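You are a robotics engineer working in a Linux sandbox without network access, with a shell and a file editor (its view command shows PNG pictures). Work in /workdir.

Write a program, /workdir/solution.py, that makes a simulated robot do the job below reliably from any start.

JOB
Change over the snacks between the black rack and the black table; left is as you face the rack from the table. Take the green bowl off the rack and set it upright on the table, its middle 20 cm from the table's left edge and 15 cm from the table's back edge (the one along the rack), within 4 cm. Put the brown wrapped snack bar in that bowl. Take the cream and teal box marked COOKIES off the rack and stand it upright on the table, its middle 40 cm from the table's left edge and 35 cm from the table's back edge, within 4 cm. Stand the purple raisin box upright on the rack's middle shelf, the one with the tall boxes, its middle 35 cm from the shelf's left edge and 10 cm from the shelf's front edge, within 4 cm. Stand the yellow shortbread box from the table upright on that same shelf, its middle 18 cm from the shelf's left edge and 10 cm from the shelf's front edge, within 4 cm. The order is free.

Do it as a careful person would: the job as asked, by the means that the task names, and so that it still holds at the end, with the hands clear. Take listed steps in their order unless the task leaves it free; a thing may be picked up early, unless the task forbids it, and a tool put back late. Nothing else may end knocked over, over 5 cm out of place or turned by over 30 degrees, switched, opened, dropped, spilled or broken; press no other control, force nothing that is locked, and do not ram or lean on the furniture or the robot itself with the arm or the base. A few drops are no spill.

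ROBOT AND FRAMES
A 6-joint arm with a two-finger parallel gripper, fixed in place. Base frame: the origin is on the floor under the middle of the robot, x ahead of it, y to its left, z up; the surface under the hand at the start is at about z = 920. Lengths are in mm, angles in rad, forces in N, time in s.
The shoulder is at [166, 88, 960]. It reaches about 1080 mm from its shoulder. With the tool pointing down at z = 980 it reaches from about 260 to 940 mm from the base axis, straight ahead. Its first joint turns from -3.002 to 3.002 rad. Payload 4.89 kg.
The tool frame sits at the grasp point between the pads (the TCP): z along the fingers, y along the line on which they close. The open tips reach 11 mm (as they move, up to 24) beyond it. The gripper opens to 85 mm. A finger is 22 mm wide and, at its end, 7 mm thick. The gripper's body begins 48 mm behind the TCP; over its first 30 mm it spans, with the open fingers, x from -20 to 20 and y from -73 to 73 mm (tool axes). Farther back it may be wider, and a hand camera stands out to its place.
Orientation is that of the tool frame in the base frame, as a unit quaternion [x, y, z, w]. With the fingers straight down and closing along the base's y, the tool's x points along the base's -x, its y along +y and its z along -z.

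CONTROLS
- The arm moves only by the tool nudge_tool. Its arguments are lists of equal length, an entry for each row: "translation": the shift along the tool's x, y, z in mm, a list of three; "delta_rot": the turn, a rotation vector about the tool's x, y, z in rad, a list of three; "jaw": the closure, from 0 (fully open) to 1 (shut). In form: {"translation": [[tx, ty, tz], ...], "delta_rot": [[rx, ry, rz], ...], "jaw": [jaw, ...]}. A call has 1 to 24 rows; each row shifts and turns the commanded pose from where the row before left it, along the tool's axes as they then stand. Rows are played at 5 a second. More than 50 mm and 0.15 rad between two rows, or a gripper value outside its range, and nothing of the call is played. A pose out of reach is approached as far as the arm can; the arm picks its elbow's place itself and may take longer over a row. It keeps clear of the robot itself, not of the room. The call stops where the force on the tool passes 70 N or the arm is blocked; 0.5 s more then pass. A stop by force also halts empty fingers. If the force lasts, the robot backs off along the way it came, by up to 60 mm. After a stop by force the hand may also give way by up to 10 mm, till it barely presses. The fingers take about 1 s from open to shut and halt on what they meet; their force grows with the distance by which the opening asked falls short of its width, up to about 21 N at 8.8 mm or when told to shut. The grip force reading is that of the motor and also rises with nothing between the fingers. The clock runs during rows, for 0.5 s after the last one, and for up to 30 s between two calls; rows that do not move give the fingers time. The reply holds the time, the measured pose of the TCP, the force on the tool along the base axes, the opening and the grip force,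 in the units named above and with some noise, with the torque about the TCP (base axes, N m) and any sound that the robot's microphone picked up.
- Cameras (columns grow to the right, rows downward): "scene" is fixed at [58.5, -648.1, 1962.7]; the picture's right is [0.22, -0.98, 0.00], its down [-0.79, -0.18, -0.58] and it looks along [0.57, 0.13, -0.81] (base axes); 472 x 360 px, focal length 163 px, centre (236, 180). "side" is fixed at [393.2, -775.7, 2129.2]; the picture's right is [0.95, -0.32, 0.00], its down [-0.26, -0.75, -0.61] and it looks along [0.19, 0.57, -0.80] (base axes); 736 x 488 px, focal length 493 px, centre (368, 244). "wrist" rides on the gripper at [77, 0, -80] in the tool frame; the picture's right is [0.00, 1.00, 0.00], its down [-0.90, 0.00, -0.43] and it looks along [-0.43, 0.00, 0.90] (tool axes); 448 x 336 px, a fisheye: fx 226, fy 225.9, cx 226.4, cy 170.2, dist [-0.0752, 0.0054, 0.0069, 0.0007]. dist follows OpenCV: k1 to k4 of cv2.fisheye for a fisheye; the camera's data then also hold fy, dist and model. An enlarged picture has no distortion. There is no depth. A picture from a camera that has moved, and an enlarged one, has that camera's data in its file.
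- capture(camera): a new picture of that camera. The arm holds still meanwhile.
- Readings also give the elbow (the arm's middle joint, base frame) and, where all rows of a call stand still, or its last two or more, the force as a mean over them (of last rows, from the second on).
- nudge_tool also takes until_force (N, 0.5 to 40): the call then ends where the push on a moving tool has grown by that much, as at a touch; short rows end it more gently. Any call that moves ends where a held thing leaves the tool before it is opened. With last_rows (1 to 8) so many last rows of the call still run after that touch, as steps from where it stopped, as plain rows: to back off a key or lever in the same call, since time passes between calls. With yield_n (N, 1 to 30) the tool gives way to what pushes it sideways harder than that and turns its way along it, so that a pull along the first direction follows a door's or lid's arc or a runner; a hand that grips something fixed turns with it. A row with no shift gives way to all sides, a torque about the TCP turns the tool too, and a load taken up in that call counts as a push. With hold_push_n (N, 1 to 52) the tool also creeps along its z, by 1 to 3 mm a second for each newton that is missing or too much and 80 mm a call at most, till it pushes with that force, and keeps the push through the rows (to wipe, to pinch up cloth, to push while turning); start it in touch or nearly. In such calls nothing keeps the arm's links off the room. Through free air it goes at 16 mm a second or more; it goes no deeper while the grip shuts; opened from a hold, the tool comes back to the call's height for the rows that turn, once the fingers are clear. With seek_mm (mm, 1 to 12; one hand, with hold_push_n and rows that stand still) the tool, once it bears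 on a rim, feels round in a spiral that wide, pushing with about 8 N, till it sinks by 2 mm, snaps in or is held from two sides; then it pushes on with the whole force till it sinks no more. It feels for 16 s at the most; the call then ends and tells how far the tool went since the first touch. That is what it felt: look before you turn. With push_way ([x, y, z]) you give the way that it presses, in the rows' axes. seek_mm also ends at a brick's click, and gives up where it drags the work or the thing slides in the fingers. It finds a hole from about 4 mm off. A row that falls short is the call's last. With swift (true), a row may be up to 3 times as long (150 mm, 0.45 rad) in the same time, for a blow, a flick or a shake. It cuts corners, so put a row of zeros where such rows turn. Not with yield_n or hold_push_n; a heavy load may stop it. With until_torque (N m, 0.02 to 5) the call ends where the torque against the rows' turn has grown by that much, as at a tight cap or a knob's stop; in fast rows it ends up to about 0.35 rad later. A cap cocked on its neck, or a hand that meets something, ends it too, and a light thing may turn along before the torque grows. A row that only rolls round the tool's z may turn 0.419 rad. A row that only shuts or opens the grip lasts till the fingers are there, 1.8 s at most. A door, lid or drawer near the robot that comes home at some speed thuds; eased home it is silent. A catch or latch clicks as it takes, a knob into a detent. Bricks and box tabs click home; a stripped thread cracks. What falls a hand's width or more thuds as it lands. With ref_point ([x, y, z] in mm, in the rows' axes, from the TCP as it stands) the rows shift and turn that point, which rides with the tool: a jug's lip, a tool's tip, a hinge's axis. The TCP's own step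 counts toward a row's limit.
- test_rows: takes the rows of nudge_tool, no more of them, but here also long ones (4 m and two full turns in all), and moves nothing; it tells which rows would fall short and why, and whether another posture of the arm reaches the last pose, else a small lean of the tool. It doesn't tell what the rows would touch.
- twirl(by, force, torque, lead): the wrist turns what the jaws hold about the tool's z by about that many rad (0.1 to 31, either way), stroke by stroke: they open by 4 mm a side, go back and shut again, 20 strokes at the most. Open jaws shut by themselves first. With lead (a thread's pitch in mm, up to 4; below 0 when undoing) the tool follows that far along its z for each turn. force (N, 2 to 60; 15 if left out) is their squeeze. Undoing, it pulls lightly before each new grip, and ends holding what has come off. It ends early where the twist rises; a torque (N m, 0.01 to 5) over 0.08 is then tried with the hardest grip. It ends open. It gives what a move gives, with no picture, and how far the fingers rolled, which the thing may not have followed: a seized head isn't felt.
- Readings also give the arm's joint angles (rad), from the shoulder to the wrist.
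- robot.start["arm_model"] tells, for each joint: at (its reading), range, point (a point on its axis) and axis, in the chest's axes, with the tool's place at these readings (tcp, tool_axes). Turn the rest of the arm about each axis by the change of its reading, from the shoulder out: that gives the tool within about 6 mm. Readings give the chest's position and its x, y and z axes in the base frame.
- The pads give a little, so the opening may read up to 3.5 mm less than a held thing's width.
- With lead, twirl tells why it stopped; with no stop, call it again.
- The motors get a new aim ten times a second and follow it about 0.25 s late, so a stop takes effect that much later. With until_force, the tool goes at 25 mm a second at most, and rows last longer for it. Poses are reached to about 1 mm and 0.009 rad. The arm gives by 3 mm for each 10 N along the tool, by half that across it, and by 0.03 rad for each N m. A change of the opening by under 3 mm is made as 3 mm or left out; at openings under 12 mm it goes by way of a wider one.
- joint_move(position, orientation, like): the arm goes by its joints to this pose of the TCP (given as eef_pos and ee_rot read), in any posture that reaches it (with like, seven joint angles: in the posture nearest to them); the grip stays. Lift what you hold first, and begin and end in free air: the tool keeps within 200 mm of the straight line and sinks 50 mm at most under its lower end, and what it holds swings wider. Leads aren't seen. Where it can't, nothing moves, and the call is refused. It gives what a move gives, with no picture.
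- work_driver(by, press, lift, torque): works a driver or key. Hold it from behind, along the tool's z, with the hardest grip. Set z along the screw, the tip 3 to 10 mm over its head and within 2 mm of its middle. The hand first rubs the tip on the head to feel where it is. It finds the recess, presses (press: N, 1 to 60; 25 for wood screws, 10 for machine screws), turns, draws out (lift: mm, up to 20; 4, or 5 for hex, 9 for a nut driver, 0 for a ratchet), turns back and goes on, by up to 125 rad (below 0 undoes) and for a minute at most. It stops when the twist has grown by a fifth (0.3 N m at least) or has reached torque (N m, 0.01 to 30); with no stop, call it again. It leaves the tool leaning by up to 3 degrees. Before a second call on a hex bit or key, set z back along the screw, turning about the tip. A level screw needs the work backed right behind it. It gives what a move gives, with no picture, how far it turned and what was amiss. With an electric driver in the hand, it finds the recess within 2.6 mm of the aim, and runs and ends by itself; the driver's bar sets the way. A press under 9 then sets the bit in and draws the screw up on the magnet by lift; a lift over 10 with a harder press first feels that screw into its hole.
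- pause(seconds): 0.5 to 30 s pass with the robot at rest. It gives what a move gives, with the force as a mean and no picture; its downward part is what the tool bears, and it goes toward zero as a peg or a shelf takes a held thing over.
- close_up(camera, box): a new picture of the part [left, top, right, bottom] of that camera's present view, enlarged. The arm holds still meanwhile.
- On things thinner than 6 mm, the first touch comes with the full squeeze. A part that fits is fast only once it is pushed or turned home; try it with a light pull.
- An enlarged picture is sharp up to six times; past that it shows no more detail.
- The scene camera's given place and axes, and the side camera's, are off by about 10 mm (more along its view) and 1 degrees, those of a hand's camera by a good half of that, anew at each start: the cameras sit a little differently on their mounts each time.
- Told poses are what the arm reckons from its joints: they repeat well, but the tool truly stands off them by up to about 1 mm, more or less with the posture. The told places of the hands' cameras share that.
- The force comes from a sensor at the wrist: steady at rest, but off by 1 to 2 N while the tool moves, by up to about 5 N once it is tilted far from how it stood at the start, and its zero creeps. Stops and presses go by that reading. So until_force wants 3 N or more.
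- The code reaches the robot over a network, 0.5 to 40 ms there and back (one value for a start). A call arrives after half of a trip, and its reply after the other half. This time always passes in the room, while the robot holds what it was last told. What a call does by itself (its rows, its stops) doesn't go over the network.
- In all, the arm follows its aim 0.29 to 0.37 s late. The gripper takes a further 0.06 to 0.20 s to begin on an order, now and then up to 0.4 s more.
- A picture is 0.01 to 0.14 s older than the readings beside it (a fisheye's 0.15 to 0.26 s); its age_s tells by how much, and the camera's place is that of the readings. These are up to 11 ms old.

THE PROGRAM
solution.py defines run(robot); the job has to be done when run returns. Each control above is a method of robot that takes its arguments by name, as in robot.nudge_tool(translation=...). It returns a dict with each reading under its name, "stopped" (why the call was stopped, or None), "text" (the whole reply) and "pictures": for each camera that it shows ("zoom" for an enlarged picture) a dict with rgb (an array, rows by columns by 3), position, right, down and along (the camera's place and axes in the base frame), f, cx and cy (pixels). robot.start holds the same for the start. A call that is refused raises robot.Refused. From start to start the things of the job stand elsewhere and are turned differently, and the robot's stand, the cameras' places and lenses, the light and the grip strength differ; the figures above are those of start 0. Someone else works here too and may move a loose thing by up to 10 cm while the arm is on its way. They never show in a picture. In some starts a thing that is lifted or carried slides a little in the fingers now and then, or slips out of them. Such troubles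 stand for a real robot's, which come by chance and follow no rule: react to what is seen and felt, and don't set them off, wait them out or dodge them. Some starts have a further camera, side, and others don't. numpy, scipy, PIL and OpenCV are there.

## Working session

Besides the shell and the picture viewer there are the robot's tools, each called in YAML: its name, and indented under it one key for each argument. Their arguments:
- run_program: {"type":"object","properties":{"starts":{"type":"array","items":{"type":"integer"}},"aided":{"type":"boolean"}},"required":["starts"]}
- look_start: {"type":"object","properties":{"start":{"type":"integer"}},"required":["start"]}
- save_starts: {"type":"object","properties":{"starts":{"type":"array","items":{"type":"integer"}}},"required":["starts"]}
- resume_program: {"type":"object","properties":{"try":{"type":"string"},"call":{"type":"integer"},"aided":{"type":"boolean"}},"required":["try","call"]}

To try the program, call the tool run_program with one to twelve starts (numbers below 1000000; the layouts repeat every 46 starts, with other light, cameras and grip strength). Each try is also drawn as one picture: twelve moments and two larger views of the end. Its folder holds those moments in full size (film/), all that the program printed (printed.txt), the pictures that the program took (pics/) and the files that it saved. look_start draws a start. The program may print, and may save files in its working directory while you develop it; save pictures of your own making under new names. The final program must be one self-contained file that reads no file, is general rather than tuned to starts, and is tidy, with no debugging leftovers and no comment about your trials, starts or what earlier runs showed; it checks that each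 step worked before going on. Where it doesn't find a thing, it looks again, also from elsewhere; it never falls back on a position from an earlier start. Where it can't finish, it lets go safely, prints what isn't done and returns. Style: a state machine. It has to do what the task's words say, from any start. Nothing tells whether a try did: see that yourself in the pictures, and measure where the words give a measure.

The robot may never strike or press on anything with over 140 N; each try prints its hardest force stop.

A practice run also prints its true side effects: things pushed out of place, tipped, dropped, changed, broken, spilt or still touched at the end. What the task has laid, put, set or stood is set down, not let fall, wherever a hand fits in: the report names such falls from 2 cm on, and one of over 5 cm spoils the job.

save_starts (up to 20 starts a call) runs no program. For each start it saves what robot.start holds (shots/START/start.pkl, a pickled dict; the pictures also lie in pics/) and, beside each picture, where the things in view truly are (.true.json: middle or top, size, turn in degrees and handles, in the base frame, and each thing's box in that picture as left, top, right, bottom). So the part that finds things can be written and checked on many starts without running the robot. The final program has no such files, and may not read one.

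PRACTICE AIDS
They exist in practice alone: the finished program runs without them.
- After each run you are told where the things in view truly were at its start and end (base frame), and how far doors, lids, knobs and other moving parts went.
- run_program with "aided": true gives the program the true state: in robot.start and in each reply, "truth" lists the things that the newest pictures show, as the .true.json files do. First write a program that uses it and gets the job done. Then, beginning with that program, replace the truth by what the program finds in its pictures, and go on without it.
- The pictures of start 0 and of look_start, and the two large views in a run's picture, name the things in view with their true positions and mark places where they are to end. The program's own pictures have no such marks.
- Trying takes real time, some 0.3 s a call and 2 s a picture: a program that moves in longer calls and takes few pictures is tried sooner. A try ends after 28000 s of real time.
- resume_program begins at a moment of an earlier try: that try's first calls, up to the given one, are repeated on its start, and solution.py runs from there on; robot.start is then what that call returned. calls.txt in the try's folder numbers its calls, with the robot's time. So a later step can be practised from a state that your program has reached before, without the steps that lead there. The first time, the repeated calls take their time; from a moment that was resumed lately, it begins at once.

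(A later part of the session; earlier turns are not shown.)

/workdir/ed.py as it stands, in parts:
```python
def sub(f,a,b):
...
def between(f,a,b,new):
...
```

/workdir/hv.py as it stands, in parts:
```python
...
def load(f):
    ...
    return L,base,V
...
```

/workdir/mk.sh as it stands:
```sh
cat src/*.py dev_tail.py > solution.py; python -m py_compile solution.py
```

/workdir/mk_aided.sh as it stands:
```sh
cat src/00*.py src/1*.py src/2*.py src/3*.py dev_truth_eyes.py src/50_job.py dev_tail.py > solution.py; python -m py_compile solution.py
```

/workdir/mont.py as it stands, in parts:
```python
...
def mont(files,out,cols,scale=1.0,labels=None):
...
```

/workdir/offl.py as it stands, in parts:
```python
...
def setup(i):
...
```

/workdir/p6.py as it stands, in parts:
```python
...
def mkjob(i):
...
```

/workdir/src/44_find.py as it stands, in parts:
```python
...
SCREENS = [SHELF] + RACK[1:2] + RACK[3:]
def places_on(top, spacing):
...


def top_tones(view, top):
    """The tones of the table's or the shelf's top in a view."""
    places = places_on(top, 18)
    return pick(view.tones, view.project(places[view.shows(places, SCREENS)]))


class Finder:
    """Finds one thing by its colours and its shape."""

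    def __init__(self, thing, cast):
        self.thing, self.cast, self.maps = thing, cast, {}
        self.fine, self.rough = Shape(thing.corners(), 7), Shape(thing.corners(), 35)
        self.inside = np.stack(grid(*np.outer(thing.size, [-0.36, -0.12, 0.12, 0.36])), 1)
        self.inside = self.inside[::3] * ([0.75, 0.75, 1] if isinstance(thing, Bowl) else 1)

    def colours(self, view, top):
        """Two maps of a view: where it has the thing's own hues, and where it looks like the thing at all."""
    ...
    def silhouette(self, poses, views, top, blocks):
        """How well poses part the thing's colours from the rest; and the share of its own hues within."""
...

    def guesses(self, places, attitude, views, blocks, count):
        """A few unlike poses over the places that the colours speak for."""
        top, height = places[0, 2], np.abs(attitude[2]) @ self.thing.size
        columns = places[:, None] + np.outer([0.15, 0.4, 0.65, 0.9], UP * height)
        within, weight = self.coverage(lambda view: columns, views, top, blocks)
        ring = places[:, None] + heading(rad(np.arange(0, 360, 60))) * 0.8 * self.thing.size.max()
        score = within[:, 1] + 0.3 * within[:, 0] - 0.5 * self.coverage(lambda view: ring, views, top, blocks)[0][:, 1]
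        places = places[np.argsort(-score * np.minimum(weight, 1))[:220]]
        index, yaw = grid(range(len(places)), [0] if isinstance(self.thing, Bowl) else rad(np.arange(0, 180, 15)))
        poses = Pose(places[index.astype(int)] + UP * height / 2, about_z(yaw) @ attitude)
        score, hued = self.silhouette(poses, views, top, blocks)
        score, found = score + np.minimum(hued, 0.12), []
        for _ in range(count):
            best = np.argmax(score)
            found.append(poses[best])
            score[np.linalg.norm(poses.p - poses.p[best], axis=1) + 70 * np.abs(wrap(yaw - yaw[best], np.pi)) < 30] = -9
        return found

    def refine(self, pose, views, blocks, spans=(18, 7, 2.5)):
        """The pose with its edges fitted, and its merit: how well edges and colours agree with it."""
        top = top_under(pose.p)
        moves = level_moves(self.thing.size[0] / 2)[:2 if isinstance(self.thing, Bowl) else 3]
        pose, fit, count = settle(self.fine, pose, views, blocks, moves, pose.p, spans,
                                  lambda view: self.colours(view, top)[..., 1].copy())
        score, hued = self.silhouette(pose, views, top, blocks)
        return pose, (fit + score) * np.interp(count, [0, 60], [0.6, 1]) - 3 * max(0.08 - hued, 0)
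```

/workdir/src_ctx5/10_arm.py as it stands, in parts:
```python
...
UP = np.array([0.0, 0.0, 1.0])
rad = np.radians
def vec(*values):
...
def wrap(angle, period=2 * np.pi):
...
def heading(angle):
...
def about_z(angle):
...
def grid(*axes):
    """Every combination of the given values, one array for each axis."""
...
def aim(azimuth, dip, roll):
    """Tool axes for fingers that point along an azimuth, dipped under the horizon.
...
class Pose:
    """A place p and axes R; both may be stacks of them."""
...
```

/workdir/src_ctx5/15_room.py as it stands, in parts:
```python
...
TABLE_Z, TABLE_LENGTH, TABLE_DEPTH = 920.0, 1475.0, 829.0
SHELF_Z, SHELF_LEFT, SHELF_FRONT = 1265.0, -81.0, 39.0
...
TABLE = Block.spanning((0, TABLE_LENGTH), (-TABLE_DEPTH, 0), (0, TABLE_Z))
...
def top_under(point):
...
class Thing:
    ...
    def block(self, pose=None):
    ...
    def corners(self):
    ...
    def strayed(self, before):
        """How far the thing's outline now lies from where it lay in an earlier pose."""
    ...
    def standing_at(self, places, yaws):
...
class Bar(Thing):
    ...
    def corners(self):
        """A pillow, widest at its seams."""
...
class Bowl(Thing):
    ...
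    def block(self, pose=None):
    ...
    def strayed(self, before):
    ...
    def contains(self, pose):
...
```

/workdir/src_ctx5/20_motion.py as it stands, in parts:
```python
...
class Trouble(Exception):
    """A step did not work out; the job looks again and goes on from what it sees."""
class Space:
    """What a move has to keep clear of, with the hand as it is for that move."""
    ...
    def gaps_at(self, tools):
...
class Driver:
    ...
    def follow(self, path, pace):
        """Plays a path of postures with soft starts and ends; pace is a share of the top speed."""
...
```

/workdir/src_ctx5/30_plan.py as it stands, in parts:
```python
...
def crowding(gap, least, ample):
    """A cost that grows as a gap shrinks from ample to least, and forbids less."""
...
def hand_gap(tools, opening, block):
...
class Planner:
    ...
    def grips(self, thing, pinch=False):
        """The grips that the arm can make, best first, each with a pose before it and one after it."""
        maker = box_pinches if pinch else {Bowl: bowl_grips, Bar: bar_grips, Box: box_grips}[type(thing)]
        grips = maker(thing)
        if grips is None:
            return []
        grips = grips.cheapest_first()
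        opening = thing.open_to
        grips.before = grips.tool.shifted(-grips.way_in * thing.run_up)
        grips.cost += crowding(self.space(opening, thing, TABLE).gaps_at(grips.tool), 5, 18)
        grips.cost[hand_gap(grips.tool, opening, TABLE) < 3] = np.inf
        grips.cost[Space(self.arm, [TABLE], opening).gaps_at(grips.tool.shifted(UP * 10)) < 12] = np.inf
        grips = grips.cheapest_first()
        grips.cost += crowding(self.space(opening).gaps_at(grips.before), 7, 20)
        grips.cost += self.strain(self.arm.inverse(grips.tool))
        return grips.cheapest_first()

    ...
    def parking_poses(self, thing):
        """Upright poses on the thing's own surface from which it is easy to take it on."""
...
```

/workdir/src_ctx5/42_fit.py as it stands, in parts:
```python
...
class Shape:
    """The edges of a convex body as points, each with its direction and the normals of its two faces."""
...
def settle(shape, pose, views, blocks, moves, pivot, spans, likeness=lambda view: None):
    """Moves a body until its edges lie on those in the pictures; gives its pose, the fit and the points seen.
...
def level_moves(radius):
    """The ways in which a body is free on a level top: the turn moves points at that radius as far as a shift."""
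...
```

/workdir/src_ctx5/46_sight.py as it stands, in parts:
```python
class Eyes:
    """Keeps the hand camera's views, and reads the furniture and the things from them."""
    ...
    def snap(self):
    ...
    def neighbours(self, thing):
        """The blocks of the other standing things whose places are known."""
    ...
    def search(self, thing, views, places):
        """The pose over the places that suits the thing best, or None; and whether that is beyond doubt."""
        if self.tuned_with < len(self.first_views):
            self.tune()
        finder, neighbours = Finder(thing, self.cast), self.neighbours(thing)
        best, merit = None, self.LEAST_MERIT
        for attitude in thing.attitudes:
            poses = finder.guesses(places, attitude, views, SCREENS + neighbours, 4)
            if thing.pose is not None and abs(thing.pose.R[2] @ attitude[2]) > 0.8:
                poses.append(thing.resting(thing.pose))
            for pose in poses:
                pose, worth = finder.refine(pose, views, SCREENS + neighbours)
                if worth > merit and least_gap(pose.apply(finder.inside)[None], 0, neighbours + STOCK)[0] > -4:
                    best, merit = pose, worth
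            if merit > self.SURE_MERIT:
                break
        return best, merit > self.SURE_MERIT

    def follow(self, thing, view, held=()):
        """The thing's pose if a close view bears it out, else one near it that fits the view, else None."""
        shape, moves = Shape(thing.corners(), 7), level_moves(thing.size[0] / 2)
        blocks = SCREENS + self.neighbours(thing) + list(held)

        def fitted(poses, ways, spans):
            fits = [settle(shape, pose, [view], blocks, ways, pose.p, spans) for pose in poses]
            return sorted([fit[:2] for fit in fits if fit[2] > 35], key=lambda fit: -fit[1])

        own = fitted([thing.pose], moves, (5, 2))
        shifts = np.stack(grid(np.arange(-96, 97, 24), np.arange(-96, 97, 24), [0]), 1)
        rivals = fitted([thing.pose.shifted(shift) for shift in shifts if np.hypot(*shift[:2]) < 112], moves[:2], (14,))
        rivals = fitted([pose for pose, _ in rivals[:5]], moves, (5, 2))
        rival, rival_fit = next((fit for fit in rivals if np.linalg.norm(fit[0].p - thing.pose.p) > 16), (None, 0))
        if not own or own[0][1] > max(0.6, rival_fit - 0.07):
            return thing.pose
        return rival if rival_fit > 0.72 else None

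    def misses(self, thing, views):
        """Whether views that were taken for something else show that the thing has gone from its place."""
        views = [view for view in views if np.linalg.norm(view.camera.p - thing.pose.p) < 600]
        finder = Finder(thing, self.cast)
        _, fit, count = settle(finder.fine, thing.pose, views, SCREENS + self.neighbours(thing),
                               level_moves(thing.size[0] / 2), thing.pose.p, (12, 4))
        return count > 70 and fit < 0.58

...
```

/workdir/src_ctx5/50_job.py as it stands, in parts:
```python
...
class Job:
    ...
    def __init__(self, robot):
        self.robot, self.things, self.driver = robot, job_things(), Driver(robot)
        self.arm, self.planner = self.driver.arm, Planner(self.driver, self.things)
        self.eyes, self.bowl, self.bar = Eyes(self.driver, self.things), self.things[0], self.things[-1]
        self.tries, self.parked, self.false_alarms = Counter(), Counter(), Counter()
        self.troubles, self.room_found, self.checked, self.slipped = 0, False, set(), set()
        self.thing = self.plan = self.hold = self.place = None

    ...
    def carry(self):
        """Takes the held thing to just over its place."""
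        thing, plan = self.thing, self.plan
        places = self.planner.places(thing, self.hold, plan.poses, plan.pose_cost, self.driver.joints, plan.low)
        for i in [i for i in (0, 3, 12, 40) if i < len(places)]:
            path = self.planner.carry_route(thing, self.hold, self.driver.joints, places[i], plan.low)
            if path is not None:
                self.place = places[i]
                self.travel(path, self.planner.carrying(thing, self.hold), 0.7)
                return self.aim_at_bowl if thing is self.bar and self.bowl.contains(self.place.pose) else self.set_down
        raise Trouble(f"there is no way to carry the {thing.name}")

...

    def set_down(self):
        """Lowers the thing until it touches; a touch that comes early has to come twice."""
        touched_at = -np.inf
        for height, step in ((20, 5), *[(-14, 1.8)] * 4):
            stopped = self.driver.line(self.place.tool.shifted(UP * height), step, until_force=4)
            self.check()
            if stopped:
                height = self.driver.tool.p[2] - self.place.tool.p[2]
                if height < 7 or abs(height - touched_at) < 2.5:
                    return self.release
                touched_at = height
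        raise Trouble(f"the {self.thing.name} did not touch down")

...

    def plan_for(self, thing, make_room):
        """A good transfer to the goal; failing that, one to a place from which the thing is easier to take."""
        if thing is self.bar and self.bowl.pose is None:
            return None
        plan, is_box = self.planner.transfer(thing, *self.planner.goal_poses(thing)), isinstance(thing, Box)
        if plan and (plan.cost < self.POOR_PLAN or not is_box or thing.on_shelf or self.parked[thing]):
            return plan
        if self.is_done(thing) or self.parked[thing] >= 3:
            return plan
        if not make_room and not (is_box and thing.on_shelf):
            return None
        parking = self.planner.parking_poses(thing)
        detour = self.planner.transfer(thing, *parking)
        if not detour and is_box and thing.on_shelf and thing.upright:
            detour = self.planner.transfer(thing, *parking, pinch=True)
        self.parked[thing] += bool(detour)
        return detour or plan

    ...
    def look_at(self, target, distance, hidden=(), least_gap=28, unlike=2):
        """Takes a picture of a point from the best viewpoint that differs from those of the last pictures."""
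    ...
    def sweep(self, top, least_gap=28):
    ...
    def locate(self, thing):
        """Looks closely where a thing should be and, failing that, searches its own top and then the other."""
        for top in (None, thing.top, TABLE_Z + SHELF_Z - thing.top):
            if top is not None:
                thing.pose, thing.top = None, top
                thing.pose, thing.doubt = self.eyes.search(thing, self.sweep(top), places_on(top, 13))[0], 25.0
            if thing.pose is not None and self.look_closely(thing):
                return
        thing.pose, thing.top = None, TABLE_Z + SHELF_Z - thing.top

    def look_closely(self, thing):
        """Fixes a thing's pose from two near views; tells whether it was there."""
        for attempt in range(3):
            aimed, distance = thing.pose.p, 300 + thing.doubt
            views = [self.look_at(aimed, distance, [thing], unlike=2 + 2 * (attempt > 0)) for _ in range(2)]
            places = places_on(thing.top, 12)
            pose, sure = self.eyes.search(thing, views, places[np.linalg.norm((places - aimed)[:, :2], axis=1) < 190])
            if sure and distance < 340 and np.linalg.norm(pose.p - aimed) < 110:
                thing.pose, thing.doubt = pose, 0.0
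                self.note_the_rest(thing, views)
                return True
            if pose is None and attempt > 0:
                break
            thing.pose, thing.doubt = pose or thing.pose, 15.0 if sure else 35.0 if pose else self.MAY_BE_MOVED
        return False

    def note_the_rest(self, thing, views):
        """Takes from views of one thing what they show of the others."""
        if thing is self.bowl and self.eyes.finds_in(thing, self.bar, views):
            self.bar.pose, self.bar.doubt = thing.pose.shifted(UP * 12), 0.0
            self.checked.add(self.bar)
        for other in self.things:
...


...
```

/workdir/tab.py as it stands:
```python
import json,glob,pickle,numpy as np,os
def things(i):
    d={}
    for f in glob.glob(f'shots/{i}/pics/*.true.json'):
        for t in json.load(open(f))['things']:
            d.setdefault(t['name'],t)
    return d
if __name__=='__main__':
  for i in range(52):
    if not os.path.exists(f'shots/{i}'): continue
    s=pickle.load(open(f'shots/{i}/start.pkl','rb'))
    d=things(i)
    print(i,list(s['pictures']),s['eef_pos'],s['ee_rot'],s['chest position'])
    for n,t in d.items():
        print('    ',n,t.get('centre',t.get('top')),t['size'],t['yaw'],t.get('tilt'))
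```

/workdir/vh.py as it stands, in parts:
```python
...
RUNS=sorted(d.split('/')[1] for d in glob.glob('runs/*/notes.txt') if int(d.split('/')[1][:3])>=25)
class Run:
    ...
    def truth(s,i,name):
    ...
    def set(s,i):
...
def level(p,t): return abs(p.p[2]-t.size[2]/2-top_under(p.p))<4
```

```bash
cd /workdir; cat > vf.py <<'E'
"""logged follow views: belief = truth (want same) and belief displaced (want not same)"""
from vh import *
import multiprocessing as mp
def one(name):
    r=Run(name); out=[]; rng=np.random.default_rng(1)
    if not r.aided: return out
    for i,l in enumerate(r.L):
        if i==0 or l['caller'][0] not in('approach','aim_at_bowl') and l['caller'][1] not in('approach','aim_at_bowl'): continue
        if 'look_at' in l['caller']: continue
        r.set(i); aim=l['state']=='aim_at_bowl'; t=r.j.bowl if aim else r.T[l['thing']]; tp=r.truth(i,t.name); held=[]
        if tp is None or not level(tp,t): continue
        if aim:
            rd=l['reading']; tool=r.base*Pose(rd['eef_pos'],Rotation.from_quat(rd['ee_rot']).as_matrix()); held=[r.j.bar.block(tool*Pose(*l['hold']))]
        own=t.pose; moved=np.linalg.norm(own.p-tp.p)>15
        for k in range(4):
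            b=own if k==0 else Pose(tp.p+heading(rng.uniform(0,7))*rng.uniform(30,100),about_z(rng.normal(0,.1))@tp.R)
            t.pose=b; t0=time.process_time(); p=r.E.follow(t,r.V[i],held)
            out.append((name,i,'aim' if aim else t.name,bool(k or moved),p is b,None if p is None else float(np.linalg.norm(p.p-tp.p)),((b.p-tp.p)@tp.R)[:2].round(),time.process_time()-t0,DBG.pop() if DBG else None))
    return out
DBG=[]
import offl; offl.DBG=DBG
if __name__=='__main__':
    cv2.setNumThreads(1)
    runs=[r for r in RUNS if len(sys.argv)<2 or re.search(sys.argv[1],r)]
    with mp.Pool(2) as P: R=sum(P.map(one,runs,1),[])
    pickle.dump(R,open('vf.pkl','wb'))
    for n in sorted({r[2] for r in R}):
        S=[r for r in R if r[2]==n and not r[3]]; M=[r for r in R if r[2]==n and r[3]]
        print(f'{n:15} still {len(S)} alarms {sum(not r[4] for r in S)} | moved {len(M)} missed {sum(r[4] for r in M)} found {sum(not r[4] and r[5] is not None and r[5]<12 for r in M)} wrong {sum(not r[4] and r[5] is not None and r[5]>=12 for r in M)} cpu {np.mean([r[7] for r in S]):.2f}')
    for r in [r for r in R if r[3]==r[4]][:25]: print(r[:5],r[6],r[8])
E
export OMP_NUM_THREADS=1 OPENBLAS_NUM_THREADS=1
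time python vf.py '^04|032' | cut -c1-150
```

```text
aim             still 27 alarms 0 | moved 101 missed 60 found 29 wrong 0 cpu 0.22
cookie box      still 36 alarms 0 | moved 108 missed 3 found 96 wrong 5 cpu 0.37
green bowl      still 30 alarms 0 | moved 98 missed 0 found 98 wrong 0 cpu 0.30
raisin box      still 27 alarms 0 | moved 81 missed 2 found 62 wrong 17 cpu 0.29
shortbread box  still 31 alarms 0 | moved 97 missed 0 found 92 wrong 1 cpu 0.34
snack bar       still 35 alarms 0 | moved 105 missed 25 found 77 wrong 2 cpu 0.18
('032_start140', 35, 'snack bar', True, True) [-41.  47.] None
('032_start140', 36, 'aim', True, True) [ 28. -82.] None
('032_start146', 38, 'aim', True, True) [-61.  48.] None
('032_start146', 38, 'aim', True, True) [-30. -81.] None
('032_start150', 38, 'snack bar', True, True) [-83.  -1.] None
('032_start150', 39, 'aim', True, True) [ 85. -28.] None
('032_start150', 39, 'aim', True, True) [ 32. -54.] None
('032_start150', 39, 'aim', True, True) [ 50. -56.] None
('032_start151', 28, 'raisin box', True, True) [-89.  29.] None
('032_start151', 40, 'snack bar', True, True) [ 60. -49.] None
('032_start151', 40, 'snack bar', True, True) [31. 80.] None
('032_start151', 41, 'aim', True, True) [-82. -36.] None
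('032_start151', 41, 'aim', True, True) [-60.  19.] None
('032_start151', 41, 'aim', True, True) [-75.   8.] None
('032_start154', 18, 'cookie box', True, True) [72. 46.] None
('032_start154', 37, 'snack bar', True, True) [-63. -64.] None
('032_start154', 37, 'snack bar', True, True) [27. 85.] None
('032_start154', 44, 'snack bar', True, True) [-82.  10.] None
('032_start154', 44, 'snack bar', True, True) [ 35. -69.] None
('032_start154', 44, 'snack bar', True, True) [61. 61.] None
('032_start154', 45, 'aim', True, True) [81. 39.] None
('032_start154', 45, 'aim', True, True) [ 61. -17.] None
('032_start154', 45, 'aim', True, True) [75. -5.] None
('032_start157', 36, 'aim', True, True) [-36. -69.] None
('032_start157', 36, 'aim', True, True) [ 85. -14.] None
real	2m10.030s
user	4m2.943s
sys	0m4.429s
```

```bash
cd /workdir; python - <<'E'
from ed import *
between('46_sight.py','''        shape, moves = Shape(thing.corners(), 7), level_moves(thing.size[0] / 2)
''','''    def misses(''','''        finder, blocks = Finder(thing, self.cast), SCREENS + self.neighbours(thing) + list(held)
        own = finder.refine(thing.pose, [view], blocks, (5, 2))[1]
        guesses = finder.guesses(places_near(thing.pose.p, 125), thing.pose.R, [view], blocks, 4)
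        rivals = [finder.refine(pose, [view], blocks) for pose in guesses]
        rival, merit = max([(None, 0)] + [r for r in rivals if thing.strayed(r[0]) > 16], key=lambda r: r[1])
        DBG.append((round(own,2),round(merit,2)))
        if own > max(0.8, merit - 0.1):
            return thing.pose
        return rival if merit > self.LEAST_MERIT else None

''')
sub('44_find.py','''def top_tones(''','''def places_near(point, radius):
    places = places_on(top_under(point), 12)
    return places[np.linalg.norm((places - point)[:, :2], axis=1) < radius]


def top_tones(''')
sub('50_job.py','''            places = places_on(thing.top, 12)
            pose, sure = self.eyes.search(thing, views, places[np.linalg.norm((places - aimed)[:, :2], axis=1) < 190])
''','''            pose, sure = self.eyes.search(thing, views, places_near(aimed, 190))
''')
E
cat >> vf.py <<'E'
    for n in sorted({r[2] for r in R}):
        S=np.array([r[8] for r in R if r[2]==n and not r[3]]); M=np.array([r[8] for r in R if r[2]==n and r[3]])
        print(f'{n:15} still own',np.percentile(S[:,0],[0,10,50]),'own-rival',np.percentile(S[:,0]-S[:,1],[0,10,50]),'| moved own',np.percentile(M[:,0],[50,90,100]),'own-rival',np.percentile(M[:,0]-M[:,1],[50,90,100]))
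E
export OMP_NUM_THREADS=1 OPENBLAS_NUM_THREADS=1
time python vf.py '^04|032' | cut -c1-190 | sed 's/np.float64//g'
```

```text
aim             still 27 alarms 0 | moved 101 missed 0 found 74 wrong 0 cpu 0.17
cookie box      still 36 alarms 3 | moved 108 missed 2 found 64 wrong 42 cpu 0.31
green bowl      still 30 alarms 0 | moved 98 missed 0 found 98 wrong 0 cpu 0.19
raisin box      still 27 alarms 4 | moved 81 missed 1 found 54 wrong 22 cpu 0.28
shortbread box  still 31 alarms 1 | moved 97 missed 0 found 96 wrong 1 cpu 0.27
snack bar       still 35 alarms 0 | moved 105 missed 0 found 105 wrong 0 cpu 0.27
('032_start140', 18, 'cookie box', True, True) [80. 23.] ((1.08), (1.18))
('032_start154', 50, 'shortbread box', False, False) [2. 0.] ((1.62), (1.88))
('032_start157', 28, 'raisin box', False, False) [-2.  1.] ((1.63), (1.75))
('032_start162', 23, 'cookie box', True, True) [37. 31.] ((1.1), (1.15))
('032_start178', 28, 'raisin box', False, False) [-0.  1.] ((1.33), (1.58))
('043_start158', 28, 'raisin box', False, False) [1. 2.] ((1.36), (1.6))
('043_start55', 18, 'cookie box', False, False) [-0. -1.] ((1.42), (1.58))
('043_start55', 28, 'raisin box', False, False) [1. 1.] ((1.4), (1.57))
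('044_start104', 18, 'cookie box', False, False) [ 1. -1.] ((1.25), (1.65))
('044_start112', 41, 'raisin box', True, True) [-62. -13.] ((1.09), (1.16))
('044_start139', 26, 'cookie box', False, False) [2. 0.] ((1.89), (2.0))
aim             still own [1.03 1.12 1.22] own-rival [0.36 0.42 0.51] | moved own [0.42 0.68 1.04] own-rival [-0.9  -0.4   0.05]
cookie box      still own [1.23 1.29 1.83] own-rival [-0.4  -0.05  0.29] | moved own [0.55 1.11 1.47] own-rival [-1.05 -0.41 -0.05]
green bowl      still own [1.79 1.83 1.89] own-rival [0.33 0.51 0.68] | moved own [0.91 1.16 1.35] own-rival [-0.98 -0.72 -0.46]
raisin box      still own [1.16 1.26 1.7 ] own-rival [-0.25 -0.14  0.28] | moved own [0.35 1.07 1.67] own-rival [-1.14 -0.5  -0.07]
shortbread box  still own [1.48 1.82 2.21] own-rival [-0.26  0.3   0.59] | moved own [0.52 1.37 1.66] own-rival [-1.53 -0.76 -0.39]
snack bar       still own [1.64 1.74 1.82] own-rival [0.36 0.45 0.79] | moved own [0.11 0.65 0.99] own-rival [-1.73 -1.15 -0.88]
real	1m55.996s
user	3m33.117s
sys	0m8.918s
```

```bash
cd /workdir; cat > vf2.py <<'E'
from vf import *
import vf
def follow(self,thing,view,held=()):
    finder, blocks = Finder(thing, self.cast), SCREENS + self.neighbours(thing) + list(held); top=thing.top
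    moves = level_moves(thing.size[0] / 2)[:2 if isinstance(thing, Bowl) else 3]
    def ev(pose,spans):
        a=settle(finder.fine,pose,[view],blocks,moves,pose.p,spans,lambda v: finder.colours(v,top)[...,1].copy())
        e=settle(finder.fine,a[0],[view],blocks,moves,a[0].p,(1,))
        sc,hu=finder.silhouette(a[0],[view],top,blocks)
        return (a[1],e[1],float(sc),float(hu),a[2],thing.strayed(a[0]),a[0].p)
    own=ev(thing.pose,(5,2))
    g=[ev(p,(18,7,2.5)) for p in finder.guesses(places_near(thing.pose.p,125),thing.pose.R,[view],blocks,4)]
    places=places_near(thing.pose.p,115); P=Pose(places+UP*(thing.pose.p[2]-top),np.tile(thing.pose.R,(len(places),1,1)))
    sc=finder.silhouette(P,[view],top,blocks)[0]; h=[]
    for _ in range(4):
        b=np.argmax(sc); h.append(ev(P[b],(18,7,2.5))); sc[np.linalg.norm(P.p-P.p[b],axis=1)<25]=-9
    DBG.append((own,g,h)); return thing.pose
Eyes.follow=follow
if __name__=='__main__':
    cv2.setNumThreads(1)
    with mp.Pool(2) as P: R=sum(P.map(one,RUNS,1),[])
    pickle.dump(R,open('vf2.pkl','wb'))
E
export OMP_NUM_THREADS=1 OPENBLAS_NUM_THREADS=1
time python vf2.py
cat > vf3.py <<'E'
import pickle,numpy as np
np.set_printoptions(suppress=True,precision=2,linewidth=170)
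R=pickle.load(open('vf2.pkl','rb'))
for src in('g','h'):
  for nm,f in [('fit+sc',lambda x:x[0]+x[2]),('fit+.3sc',lambda x:x[0]+.3*x[2]),('fit',lambda x:x[0]),('edge',lambda x:x[1]),('edge+.15sc',lambda x:x[1]+.15*x[2]),('edge+.3sc',lambda x:x[1]+.3*x[2])]:
    s=f'{src} {nm:11}'
    for grp in(('aim',),('green bowl','snack bar'),('cookie box','raisin box','shortbread box')):
        D={False:[],True:[]}
        for r in R:
            if r[2] not in grp: continue
            own,g,h=r[8]; F=lambda x:f(x)*np.interp(x[4],[0,60],[.6,1])
            riv=max([F(x) for x in (g if src=='g' else h) if x[5]>16],default=0); D[r[3]].append(F(own)-riv)
        a,b=np.array(D[False]),np.array(D[True])
        t=np.linspace(-.6,.6,121); e=[(a<x).sum()*3+(b>x).sum() for x in t]; k=t[np.argmin(e)]
        s+=f' | still min {a.min():.2f} moved max {b.max():.2f} thr {k:.2f} fa {(a<k).sum()}/{len(a)} miss {(b>k).sum()}/{len(b)}'
    print(s)
E
python vf3.py
```

```text
g fit+sc      | still min 0.35 moved max 0.05 thr 0.06 fa 0/48 miss 0/164 | still min 0.32 moved max -0.46 thr -0.46 fa 0/96 miss 0/304 | still min -0.51 moved max 0.25 thr -0.26 fa 2/147 miss 14/449
g fit+.3sc    | still min 0.43 moved max -0.00 thr 0.00 fa 0/48 miss 0/164 | still min 0.26 moved max -0.43 thr -0.42 fa 0/96 miss 0/304 | still min -0.30 moved max 0.27 thr -0.18 fa 1/147 miss 11/449
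g fit         | still min 0.44 moved max 0.02 thr 0.02 fa 0/48 miss 0/164 | still min 0.23 moved max -0.39 thr -0.39 fa 0/96 miss 0/304 | still min -0.21 moved max 0.35 thr -0.07 fa 4/147 miss 6/449
g edge        | still min 0.23 moved max 0.07 thr 0.07 fa 0/48 miss 0/164 | still min 0.07 moved max -0.06 thr -0.06 fa 0/96 miss 0/304 | still min -0.16 moved max 0.22 thr -0.05 fa 7/147 miss 16/449
g edge+.15sc  | still min 0.22 moved max 0.05 thr 0.06 fa 0/48 miss 0/164 | still min 0.11 moved max -0.14 thr -0.13 fa 0/96 miss 0/304 | still min -0.17 moved max 0.24 thr -0.09 fa 4/147 miss 17/449
g edge+.3sc   | still min 0.21 moved max 0.04 thr 0.05 fa 0/48 miss 0/164 | still min 0.12 moved max -0.21 thr -0.20 fa 0/96 miss 0/304 | still min -0.19 moved max 0.25 thr -0.11 fa 4/147 miss 12/449
h fit+sc      | still min 0.34 moved max 0.13 thr 0.14 fa 0/48 miss 0/164 | still min 0.26 moved max -0.47 thr -0.47 fa 0/96 miss 0/304 | still min -0.26 moved max 0.07 thr -0.29 fa 0/147 miss 17/449
h fit+.3sc    | still min 0.43 moved max 0.14 thr 0.14 fa 0/48 miss 0/164 | still min 0.19 moved max -0.30 thr -0.29 fa 0/96 miss 0/304 | still min -0.18 moved max 0.04 thr -0.18 fa 0/147 miss 10/449
h fit         | still min 0.44 moved max 0.12 thr 0.13 fa 0/48 miss 0/164 | still min 0.16 moved max -0.18 thr -0.18 fa 0/96 miss 0/304 | still min -0.16 moved max 0.05 thr -0.13 fa 1/147 miss 4/449
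h edge        | still min 0.23 moved max 0.10 thr 0.11 fa 0/48 miss 0/164 | still min 0.06 moved max -0.05 thr -0.05 fa 0/96 miss 0/304 | still min -0.14 moved max 0.04 thr -0.06 fa 6/147 miss 11/449
h edge+.15sc  | still min 0.22 moved max 0.11 thr 0.11 fa 0/48 miss 0/164 | still min 0.07 moved max -0.14 thr -0.13 fa 0/96 miss 0/304 | still min -0.15 moved max 0.04 thr -0.11 fa 3/147 miss 15/449
h edge+.3sc   | still min 0.21 moved max 0.12 thr 0.12 fa 0/48 miss 0/164 | still min 0.09 moved max -0.20 thr -0.20 fa 0/96 miss 0/304 | still min -0.16 moved max 0.05 thr -0.14 fa 1/147 miss 15/449
real	4m22.727s
user	8m1.122s
sys	0m21.246s
```

```bash
cd /workdir; cat > vf4.py <<'E'
import pickle,numpy as np
np.set_printoptions(suppress=True,precision=2,linewidth=170)
R=pickle.load(open('vf2.pkl','rb'))
for grp in(('aim',),('green bowl','snack bar'),('cookie box','raisin box','shortbread box')):
    X=[r for r in R if r[2] in grp]; mv=np.array([r[3] for r in X]); own=np.array([r[8][0][:5] for r in X])
    riv=np.array([max([x[0]*np.interp(x[4],[0,60],[.6,1]) for x in r[8][2] if x[5]>16],default=0) for r in X]); of=own[:,0]*np.interp(own[:,4],[0,60],[.6,1])
    print(grp,'still own',own[~mv].min(0),np.percentile(own[~mv],5,0),'moved',np.percentile(own[mv],95,0))
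    for a,d in[(.7,.2),(.8,.2),(.9,.2),(1.0,.2),(.8,.12),(.9,.12),(.9,.17)]:
        same=(of>a)&(of>riv-d); print('  ',a,d,'fa',(~same&~mv).sum(),'miss',(same&mv).sum(),end=';')
    print()
o=np.argsort(np.where(mv,9,of-riv))[:6]
for k in o: print(X[k][:3],own[k],round(riv[k],2),[round(x[5]) for x in X[k][8][2]])
for k in np.argsort(np.where(mv,riv-of,9))[:10]: print('moved',X[k][:3],X[k][6],own[k],round(riv[k],2))
E
python vf4.py | sed 's/np.float64//g'
```

```text
('aim',) still own [ 1.15  0.82  0.    0.   24.  ] [ 1.17  0.84  0.09  0.37 32.35] moved [ 0.52  0.52  0.38  0.69 63.  ]
   0.7 0.2 fa 0 miss 0;   0.8 0.2 fa 0 miss 0;   0.9 0.2 fa 0 miss 0;   1.0 0.2 fa 5 miss 0;   0.8 0.12 fa 0 miss 0;   0.9 0.12 fa 0 miss 0;   0.9 0.17 fa 0 miss 0;
('green bowl', 'snack bar') still own [ 1.04  0.77  0.5   0.51 46.  ] [ 1.09  0.81  0.62  0.59 46.  ] moved [ 0.65  0.59  0.64  0.79 86.  ]
   0.7 0.2 fa 0 miss 0;   0.8 0.2 fa 0 miss 0;   0.9 0.2 fa 0 miss 0;   1.0 0.2 fa 0 miss 0;   0.8 0.12 fa 0 miss 0;   0.9 0.12 fa 0 miss 0;   0.9 0.17 fa 0 miss 0;
('cookie box', 'raisin box', 'shortbread box') still own [ 0.92  0.65  0.13  0.   34.  ] [ 0.99  0.79  0.26  0.   46.  ] moved [  0.87   0.69   0.65   0.63 138.  ]
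   0.7 0.2 fa 0 miss 10;   0.8 0.2 fa 0 miss 7;   0.9 0.2 fa 1 miss 2;   1.0 0.2 fa 14 miss 0;   0.8 0.12 fa 1 miss 3;   0.9 0.12 fa 2 miss 1;   0.9 0.17 fa 1 miss 1;
('026_start127', 28, 'raisin box') [ 0.95  0.83  0.44  0.45 95.  ] 1.12 [21, 61, 50, 26]
('026_start110', 41, 'raisin box') [ 1.16  0.84  0.32  0.32 48.  ] 1.18 [62, 10, 18, 134]
('043_start55', 28, 'raisin box') [ 1.01  0.78  0.39  0.26 95.  ] 1.09 [28, 25, 74, 18]
('032_start178', 28, 'raisin box') [ 1.04  0.78  0.29  0.23 95.  ] 1.09 [41, 118, 27, 26]
('026_start96', 36, 'raisin box') [ 1.08  0.85  0.38  0.4  48.  ] 1.03 [19, 93, 18, 14]
('032_start154', 28, 'raisin box') [ 1.    0.82  0.34  0.32 88.  ] 1.03 [81, 26, 16, 76]
moved ('026_start101', 28, 'raisin box') [-82. -47.] [ 0.84  0.61  0.66  0.56 95.  ] 0.79
moved ('032_start162', 23, 'cookie box') [37. 31.] [  0.78   0.65   0.45   0.04 110.  ] 0.8
moved ('032_start140', 18, 'cookie box') [80. 23.] [  0.92   0.72   0.41   0.   110.  ] 1.01
moved ('026_start96', 26, 'shortbread box') [41.  5.] [ 0.87  0.74  0.38  0.38 56.  ] 0.96
moved ('032_start146', 18, 'cookie box') [ 67. -48.] [  0.62   0.51   0.42   0.03 110.  ] 0.75
moved ('026_start131', 23, 'cookie box') [-64.   7.] [ 0.74  0.75  0.26  0.13 76.  ] 0.88
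moved ('032_start178', 28, 'raisin box') [-85. -40.] [ 0.8   0.63  0.51  0.47 95.  ] 0.95
moved ('044_start94', 18, 'cookie box') [-39.  -5.] [ 0.65  0.56  0.39  0.08 46.  ] 0.73
moved ('032_start162', 23, 'cookie box') [22. 60.] [  0.69   0.63  -0.04   0.   105.  ] 0.84
moved ('043_start167', 18, 'cookie box') [-39.  -6.] [ 0.57  0.46  0.31  0.17 46.  ] 0.67
```

```bash
cd /workdir; python - <<'E'
from ed import *
between('46_sight.py','''        finder, blocks = Finder(thing, self.cast), SCREENS + self.neighbours(thing) + list(held)
''','''    def misses(''','''        finder, blocks = Finder(thing, self.cast), SCREENS + self.neighbours(thing) + list(held)
        own = finder.fit_edges(thing.pose, [view], blocks, (5, 2))[1]
        places = places_near(thing.pose.p, 115)
        shifted = Pose(places + UP * (thing.pose.p[2] - thing.top), np.tile(thing.pose.R, (len(places), 1, 1)))
        rivals = unlike_best(shifted, finder.silhouette(shifted, [view], thing.top, blocks)[0])
        rivals = [finder.fit_edges(pose, [view], blocks) for pose in rivals]
        rivals = [(pose, fit) for pose, fit, count in rivals if count > 20 and thing.strayed(pose) > 16]
        rival, fit = max(rivals + [(None, 0.95)], key=lambda rival: rival[1])
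        DBG.append((round(own,2),round(fit,2)))
        return thing.pose if own > max(0.85, fit - 0.18) else rival

''')
between('44_find.py','''        score, found = score + np.minimum(hued, 0.12), []
''','''        score, hued = self.silhouette(pose, views, top, blocks)
        return pose''','''        return unlike_best(poses, score + np.minimum(hued, 0.12), yaw)

    def fit_edges(self, pose, views, blocks, spans=(18, 7, 2.5)):
        top = top_under(pose.p)
        moves = level_moves(self.thing.size[0] / 2)[:2 if isinstance(self.thing, Bowl) else 3]
        return settle(self.fine, pose, views, blocks, moves, pose.p, spans,
                      lambda view: self.colours(view, top)[..., 1].copy())

    def refine(self, pose, views, blocks):
        """The pose with its edges fitted, and its merit: how well edges and colours agree with it."""
        pose, fit, count = self.fit_edges(pose, views, blocks)
''')
sub('44_find.py','score, hued = self.silhouette(pose, views, top, blocks)','score, hued = self.silhouette(pose, views, top_under(pose.p), blocks)')
sub('44_find.py','def guesses(self, places, attitude, views, blocks, count):','def guesses(self, places, attitude, views, blocks):')
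sub('46_sight.py','SCREENS + neighbours, 4)','SCREENS + neighbours)')
sub('44_find.py','''class Finder:''','''def unlike_best(poses, score, yaws=None):
    """The four poses that score best, leaving out those that are much like a better one."""
    found, yaws = [], 0 * score if yaws is None else yaws
    for _ in range(4):
        best = np.argmax(score)
        found.append(poses[best])
        apart = np.linalg.norm(poses.p - poses.p[best], axis=1) + 70 * np.abs(wrap(yaws - yaws[best], np.pi))
        score = np.where(apart < 30, -9, score)
    return found


class Finder:''')
between('50_job.py','''                return self.aim_at_bowl if''','''    def set_down(''','''                self.check_bowl()
                return self.set_down
        raise Trouble(f"there is no way to carry the {thing.name}")

''')
sub('50_job.py','''                if height < 7 or abs(height - touched_at) < 2.5:
                    return self.release
''','''                if height < 7:
                    return self.release
                if abs(height - touched_at) < 2.5:
                    self.check_bowl()
                    return self.release
''')
sub('50_job.py','''    def plan_for(self''','''    def check_bowl(self):
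        """Looks whether the bowl is still under the bar; if it is not, the bar goes back on the table for now."""
        bowl, bar = self.bowl, self.bar
        if self.thing is bar and bowl.contains(self.place.pose) and self.alarms[bar, bowl] < 2:
            pose = self.eyes.follow(bowl, self.eyes.snap(), [bar.block(self.driver.tool * self.hold)])
            if pose is not bowl.pose:
                bowl.pose, bowl.doubt = pose or bowl.pose, 15.0 if pose else self.MAY_BE_MOVED
                self.alarms[bar, bowl] += 1
                self.plan.poses, self.plan.pose_cost = self.planner.parking_poses(bar)
                raise Trouble("the bowl is not where it was")

    def plan_for(self''')
s=open('src/50_job.py').read().replace('false_alarms','alarms'); open('src/50_job.py','w').write(s)
between('50_job.py','''        for top in (None, thing.top''','''            if pose is None and attempt > 0:''','''        own = thing.top
        for top, lenient in ((None, False), (own, False), (TABLE_Z + SHELF_Z - own, False), (own, True)):
            if top is not None:
                thing.pose, thing.top = None, top
                thing.pose, thing.doubt = self.eyes.search(thing, self.sweep(top), places_on(top, 13))[0], 25.0
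            if thing.pose is not None and self.look_closely(thing, lenient):
                return
        thing.pose, thing.top = None, own

    def look_closely(self, thing, lenient):
        """Fixes a thing's pose from two near views; tells whether it was there.

        If lenient, a doubtful fit will do once other views have given the same pose.
        """
        for attempt in range(3):
            aimed, distance = thing.pose.p, 300 + thing.doubt
            views = [self.look_at(aimed, distance, [thing], unlike=2 + 2 * (attempt > 0)) for _ in range(2)]
            pose, sure = self.eyes.search(thing, views, places_near(aimed, 190))
            shift = np.linalg.norm(pose.p - aimed) if pose else np.inf
            if (sure and distance < 340 and shift < 110) or (lenient and attempt > 0 and shift < 6):
                thing.pose, thing.doubt = pose, 0.0
                self.note_the_rest(thing, views)
                return True
''')
sub('50_job.py','''            self.bar.pose, self.bar.doubt = thing.pose.shifted(UP * 12), 0.0
''','''            lie = about_z(self.bar.pose.yaw if self.bar.pose else 0)
            self.bar.pose, self.bar.doubt = Pose(thing.pose.p + UP * 12, lie), 0.0
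''')
sub('30_plan.py','''        grips.cost[hand_gap(grips.tool, opening, TABLE) < 3] = np.inf
''','''        grips.cost[hand_gap(grips.tool, opening, TABLE) < 3] = np.inf
        if thing is self.bowl and thing.contains(self.bar.pose):
            grips.cost += 3 * crowding(hand_gap(grips.tool, opening, self.bar.block()), -20, 15)
''')
s=open('dev_tail.py').read().replace(' aim_at_bowl','')
open('dev_tail.py','w').write(s)
s=open('vf.py').read().replace("if i==0 or l['caller'][0] not in('approach','aim_at_bowl') and l['caller'][1] not in('approach','aim_at_bowl'): continue","if i==0 or not {'approach','aim_at_bowl','check_bowl'}&set(l['caller'][:2]): continue").replace("aim=l['state']=='aim_at_bowl'","aim=l['state']!='approach'")
open('vf.py','w').write(s)
E
export OMP_NUM_THREADS=1 OPENBLAS_NUM_THREADS=1
time python vf.py | cut -c1-190 | sed 's/np.float64//g'; GAIN='[135,122,104]' python vf.py '^044' | cut -c1-190 | sed 's/np.float64//g'
```

```text
aim             still 48 alarms 0 | moved 164 missed 0 found 133 wrong 0 cpu 0.24
cookie box      still 58 alarms 0 | moved 174 missed 0 found 140 wrong 8 cpu 0.17
green bowl      still 46 alarms 0 | moved 154 missed 0 found 154 wrong 0 cpu 0.24
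raisin box      still 42 alarms 1 | moved 126 missed 0 found 95 wrong 27 cpu 0.14
shortbread box  still 47 alarms 0 | moved 149 missed 1 found 145 wrong 1 cpu 0.16
snack bar       still 50 alarms 0 | moved 150 missed 0 found 150 wrong 0 cpu 0.12
('026_start127', 28, 'raisin box', False, False) [ 1. -1.] ((0.95), (1.22))
('026_start96', 26, 'shortbread box', True, True) [41.  5.] ((0.87), (0.96))
aim             still own [1.15 1.19 1.25] own-rival [0.2  0.24 0.3 ] | moved own [0.4  0.5  0.67] own-rival [-0.82 -0.61 -0.42]
cookie box      still own [0.92 1.03 1.24] own-rival [-0.08  0.05  0.23] | moved own [0.57 0.77 1.05] own-rival [-0.63 -0.36 -0.17]
green bowl      still own [1.04 1.08 1.15] own-rival [0.09 0.14 0.19] | moved own [0.48 0.59 0.72] own-rival [-0.67 -0.54 -0.41]
raisin box      still own [0.94 1.03 1.25] own-rival [-0.27 -0.03  0.2 ] | moved own [0.52 0.83 1.12] own-rival [-0.67 -0.36 -0.21]
shortbread box  still own [0.97 1.17 1.44] own-rival [0.02 0.19 0.45] | moved own [0.49 0.76 0.97] own-rival [-0.86 -0.55 -0.09]
snack bar       still own [1.21 1.26 1.3 ] own-rival [0.18 0.25 0.32] | moved own [0.38 0.63 0.81] own-rival [-0.92 -0.68 -0.49]
aim             still 9 alarms 0 | moved 47 missed 0 found 41 wrong 0 cpu 0.22
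cookie box      still 15 alarms 0 | moved 45 missed 0 found 31 wrong 0 cpu 0.15
green bowl      still 12 alarms 0 | moved 40 missed 0 found 40 wrong 0 cpu 0.23
raisin box      still 10 alarms 0 | moved 30 missed 0 found 26 wrong 2 cpu 0.13
shortbread box  still 13 alarms 1 | moved 39 missed 0 found 30 wrong 0 cpu 0.13
snack bar       still 12 alarms 0 | moved 36 missed 0 found 36 wrong 0 cpu 0.11
('044_start105', 50, 'shortbread box', False, False) [2. 1.] ((0.78), 0.95)
aim             still own [1.14 1.16 1.23] own-rival [0.19 0.21 0.28] | moved own [0.46 0.57 0.65] own-rival [-0.7  -0.57 -0.46]
cookie box      still own [0.92 0.92 1.15] own-rival [-0.03 -0.03  0.2 ] | moved own [0.53 0.68 0.88] own-rival [-0.61 -0.37 -0.27]
green bowl      still own [1.04 1.07 1.12] own-rival [0.09 0.12 0.17] | moved own [0.5  0.59 0.67] own-rival [-0.61 -0.53 -0.4 ]
raisin box      still own [1.04 1.09 1.32] own-rival [-0.03  0.03  0.18] | moved own [0.49 0.78 0.9 ] own-rival [-0.72 -0.49 -0.24]
shortbread box  still own [0.78 0.87 1.22] own-rival [-0.17 -0.08  0.26] | moved own [0.43 0.57 0.81] own-rival [-0.7  -0.53 -0.51]
snack bar       still own [1.15 1.17 1.21] own-rival [0.2  0.21 0.23] | moved own [0.4  0.57 0.76] own-rival [-0.81 -0.6  -0.45]
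real	2m20.443s
user	4m14.579s
sys	0m12.102s
```

```bash
cd /workdir; sed -i '/DBG.append/d' src/46_sight.py
cat > x3.py <<'E'
from p6 import *
for i in range(46):
    j=mkjob(i); c=j.things[1]; o=c.pose.p-j.arm.pivot
    print(i,j.arm.pivot[:2].round(),c.pose.p[:2].round(),round(np.degrees(wrap(c.pose.yaw,np.pi))),'r',round(np.hypot(*o[:2])),'b',round(np.degrees(np.arctan2(o[1],o[0]))),end=' | ' if i%2==0 else '\n')
E
python x3.py
```

```text
0 [-237. -358.] [476. 185.] -14 r 896 b 37 | 1 [-230. -440.] [478. 196.] -59 r 952 b 42
2 [-287. -358.] [483.  64.] -5 r 878 b 29 | 3 [-287. -357.] [464. 160.] 57 r 912 b 35
4 [-280. -340.] [499. 176.] -52 r 934 b 34 | 5 [-337. -408.] [468.  66.] -1 r 934 b 31
6 [-287. -458.] [480. 106.] 64 r 952 b 36 | 7 [-220. -400.] [480. 150.] 72 r 890 b 38
8 [-287. -458.] [499. 159.] 47 r 999 b 38 | 9 [-287. -258.] [496. 148.] -33 r 882 b 27
10 [-338. -508.] [473. 153.] -15 r 1045 b 39 | 11 [-287. -408.] [483. 144.] 30 r 947 b 36
12 [-287. -357.] [488. 124.] -67 r 912 b 32 | 13 [-287. -458.] [482. 200.] 73 r 1012 b 41
14 [-188. -358.] [473. 172.] 1 r 847 b 39 | 15 [-187. -458.] [485. 144.] -76 r 902 b 42
16 [-288. -458.] [478. 161.] -80 r 985 b 39 | 17 [-287. -458.] [483. 153.] -71 r 983 b 38
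18 [-287. -458.] [499. 131.] -30 r 982 b 37 | 19 [-288. -359.] [500. 138.] 40 r 931 b 32
20 [-238. -308.] [480. 106.] 64 r 828 b 30 | 21 [-287. -359.] [479. 148.] -64 r 919 b 33
22 [-237. -308.] [482. 208.] -57 r 886 b 36 | 23 [-287. -359.] [479. 138.] 19 r 913 b 33
24 [-338. -358.] [481. 210.] 42 r 996 b 35 | 25 [-287. -359.] [473. 143.] -15 r 910 b 33
26 [-280. -340.] [473. 226.] 51 r 941 b 37 | 27 [-187. -458.] [488. 167.] -34 r 920 b 43
28 [-270. -499.] [475.  98.] 74 r 955 b 39 | 29 [-287. -458.] [468.  56.] -7 r 913 b 34
30 [-287. -359.] [470. 162.] -84 r 919 b 35 | 31 [-187. -458.] [481. 154.] 61 r 906 b 42
32 [-237. -309.] [472. 180.] -4 r 861 b 35 | 33 [-287. -359.] [490. 127.] 59 r 917 b 32
34 [-287. -408.] [480. 106.] 64 r 924 b 34 | 35 [-330. -340.] [479. 174.] -85 r 959 b 32
36 [-270. -500.] [483. 130.] -52 r 981 b 40 | 37 [-187. -458.] [485. 174.] -24 r 922 b 43
38 [-287. -357.] [490. 162.] 78 r 935 b 34 | 39 [-288. -408.] [480. 127.] -61 r 936 b 35
40 [-237. -309.] [497. 172.] 45 r 878 b 33 | 41 [-220. -450.] [487. 168.] 55 r 939 b 41
42 [-188. -358.] [492. 203.] -53 r 881 b 40 | 43 [-237. -358.] [464. 175.] -49 r 880 b 37
44 [-287. -308.] [464. 215.] 89 r 915 b 35 | 45 [-330. -441.] [480. 106.] 64 r 977 b 34
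```

look_start:
  start: 10

```text
t: 0.0
eef_pos: [350.8, -165.9, 1505.1]
ee_rot: [-0.001, 1.0, 0.0, 0.0]
wrist_force: [0.0, 0.0, 0.0]
ft_torque: [0.0, 0.0, 0.0]
opening: 85.2
grasp_force: 0.0
joint angles: [-0.93, 0.171, 0.0, 0.182, 0.353, 1.571, -0.93]
elbow: [109.0, -53.1, 1379.0]
chest position: [-0.0, 0.1, 960.1]
chest axes: [[1.0, 0.0004, 0.0], [-0.0004, 1.0, 0.0], [0.0, 0.0, 1.0]]
pictures: runs/050_start10/pics/000_scene.png, runs/050_start10/pics/000_wrist.png, runs/050_start10/pics/000_side.png
```

```bash
cd /workdir; python - <<'E'
import cv2,numpy as np
a=cv2.imread('runs/050_start10/pics/000_side.png'); print(a.shape)
b=cv2.imread('runs/050_start10/pics/000_scene.png'); print(b.shape)
from mont import mont
mont([a,cv2.resize(b,(640,488))],'v/a.png',2)
E
cat > x4.py <<'E'
from p6 import *
j=mkjob(10); c=j.things[1]; P=j.planner; A=j.arm
print(A.pivot,A.base.yaw,[(t.name,t.pose.p.round(),round(np.degrees(t.pose.yaw))) for t in j.things])
j.bowl.pose=j.bowl.standing_at(j.bowl.goal,0.)
# reachable hand azimuth/dip for TCP at points near the box's left end
for name,pt in [('left end',c.pose.p-c.pose.R[:,0]*81*np.sign(c.pose.R[0,0])),('20 in',c.pose.p-c.pose.R[:,0]*60*np.sign(c.pose.R[0,0]))]:
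  for h in(25,60,100):
    az,dip,roll=grid(rad(np.arange(-30,100,2.5)),rad(np.arange(0,60,2.5)),rad(np.arange(0,360,15)))
    T=Pose(np.tile(vec(*pt[:2],SHELF_Z+h),(len(az),1)),aim(az,dip,roll))
    for op in(85,0):
        g=Space(A,P.blocks(c),op).gaps_at(T); ok=g>5
        r0=ok&(np.abs(np.sin(roll))<.01)
        print(name,pt[:2].round(),h,op,'az',(np.degrees(az[ok]).min(),np.degrees(az[ok]).max()) if ok.any() else None,'level roll',(np.degrees(az[r0]).min(),np.degrees(az[r0]).max(),np.degrees(dip[r0]).min(),np.degrees(dip[r0]).max()) if r0.any() else None)
E
python x4.py | sed 's/np.float64//g'
```

```text
(488, 736, 3)
(360, 472, 3)
[-337.67 -507.77  960.1 ] 0.7853981633974484 [('green bowl', array([ 251.,  259., 1290.]), 4), ('cookie box', array([ 473.,  153., 1327.]), 165), ('shortbread box', array([ 540., -250.,  957.]), 90), ('raisin box', array([ 246., -369.,  987.]), 170), ('snack bar', array([229., -35., 931.]), 10)]
left end [395. 174.] 25 85 az ((47.5), (62.50000000000001)) level roll ((47.5), (62.50000000000001), (25.0), (29.999999999999996))
left end [395. 174.] 25 0 az ((42.5), (67.5)) level roll ((47.5), (62.50000000000001), (25.0), (27.5))
left end [395. 174.] 60 85 az ((40.0), (65.0)) level roll ((50.0), (65.0), (10.0), (22.5))
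left end [395. 174.] 60 0 az ((40.0), (65.0)) level roll ((50.0), (65.0), (10.0), (22.5))
left end [395. 174.] 100 85 az ((45.0), (55.0)) level roll ((45.0), (55.0), (5.0), (12.5))
left end [395. 174.] 100 0 az ((45.0), (55.0)) level roll ((45.0), (55.0), (5.0), (12.5))
20 in [415. 168.] 25 85 az ((50.0), (50.0)) level roll ((50.0), (50.0), (25.0), (25.0))
20 in [415. 168.] 25 0 az ((45.0), (57.5)) level roll ((50.0), (50.0), (25.0), (25.0))
20 in [415. 168.] 60 85 az ((45.0), (57.5)) level roll None
20 in [415. 168.] 60 0 az ((45.0), (57.5)) level roll None
20 in [415. 168.] 100 85 az None level roll None
20 in [415. 168.] 100 0 az None level roll None
```

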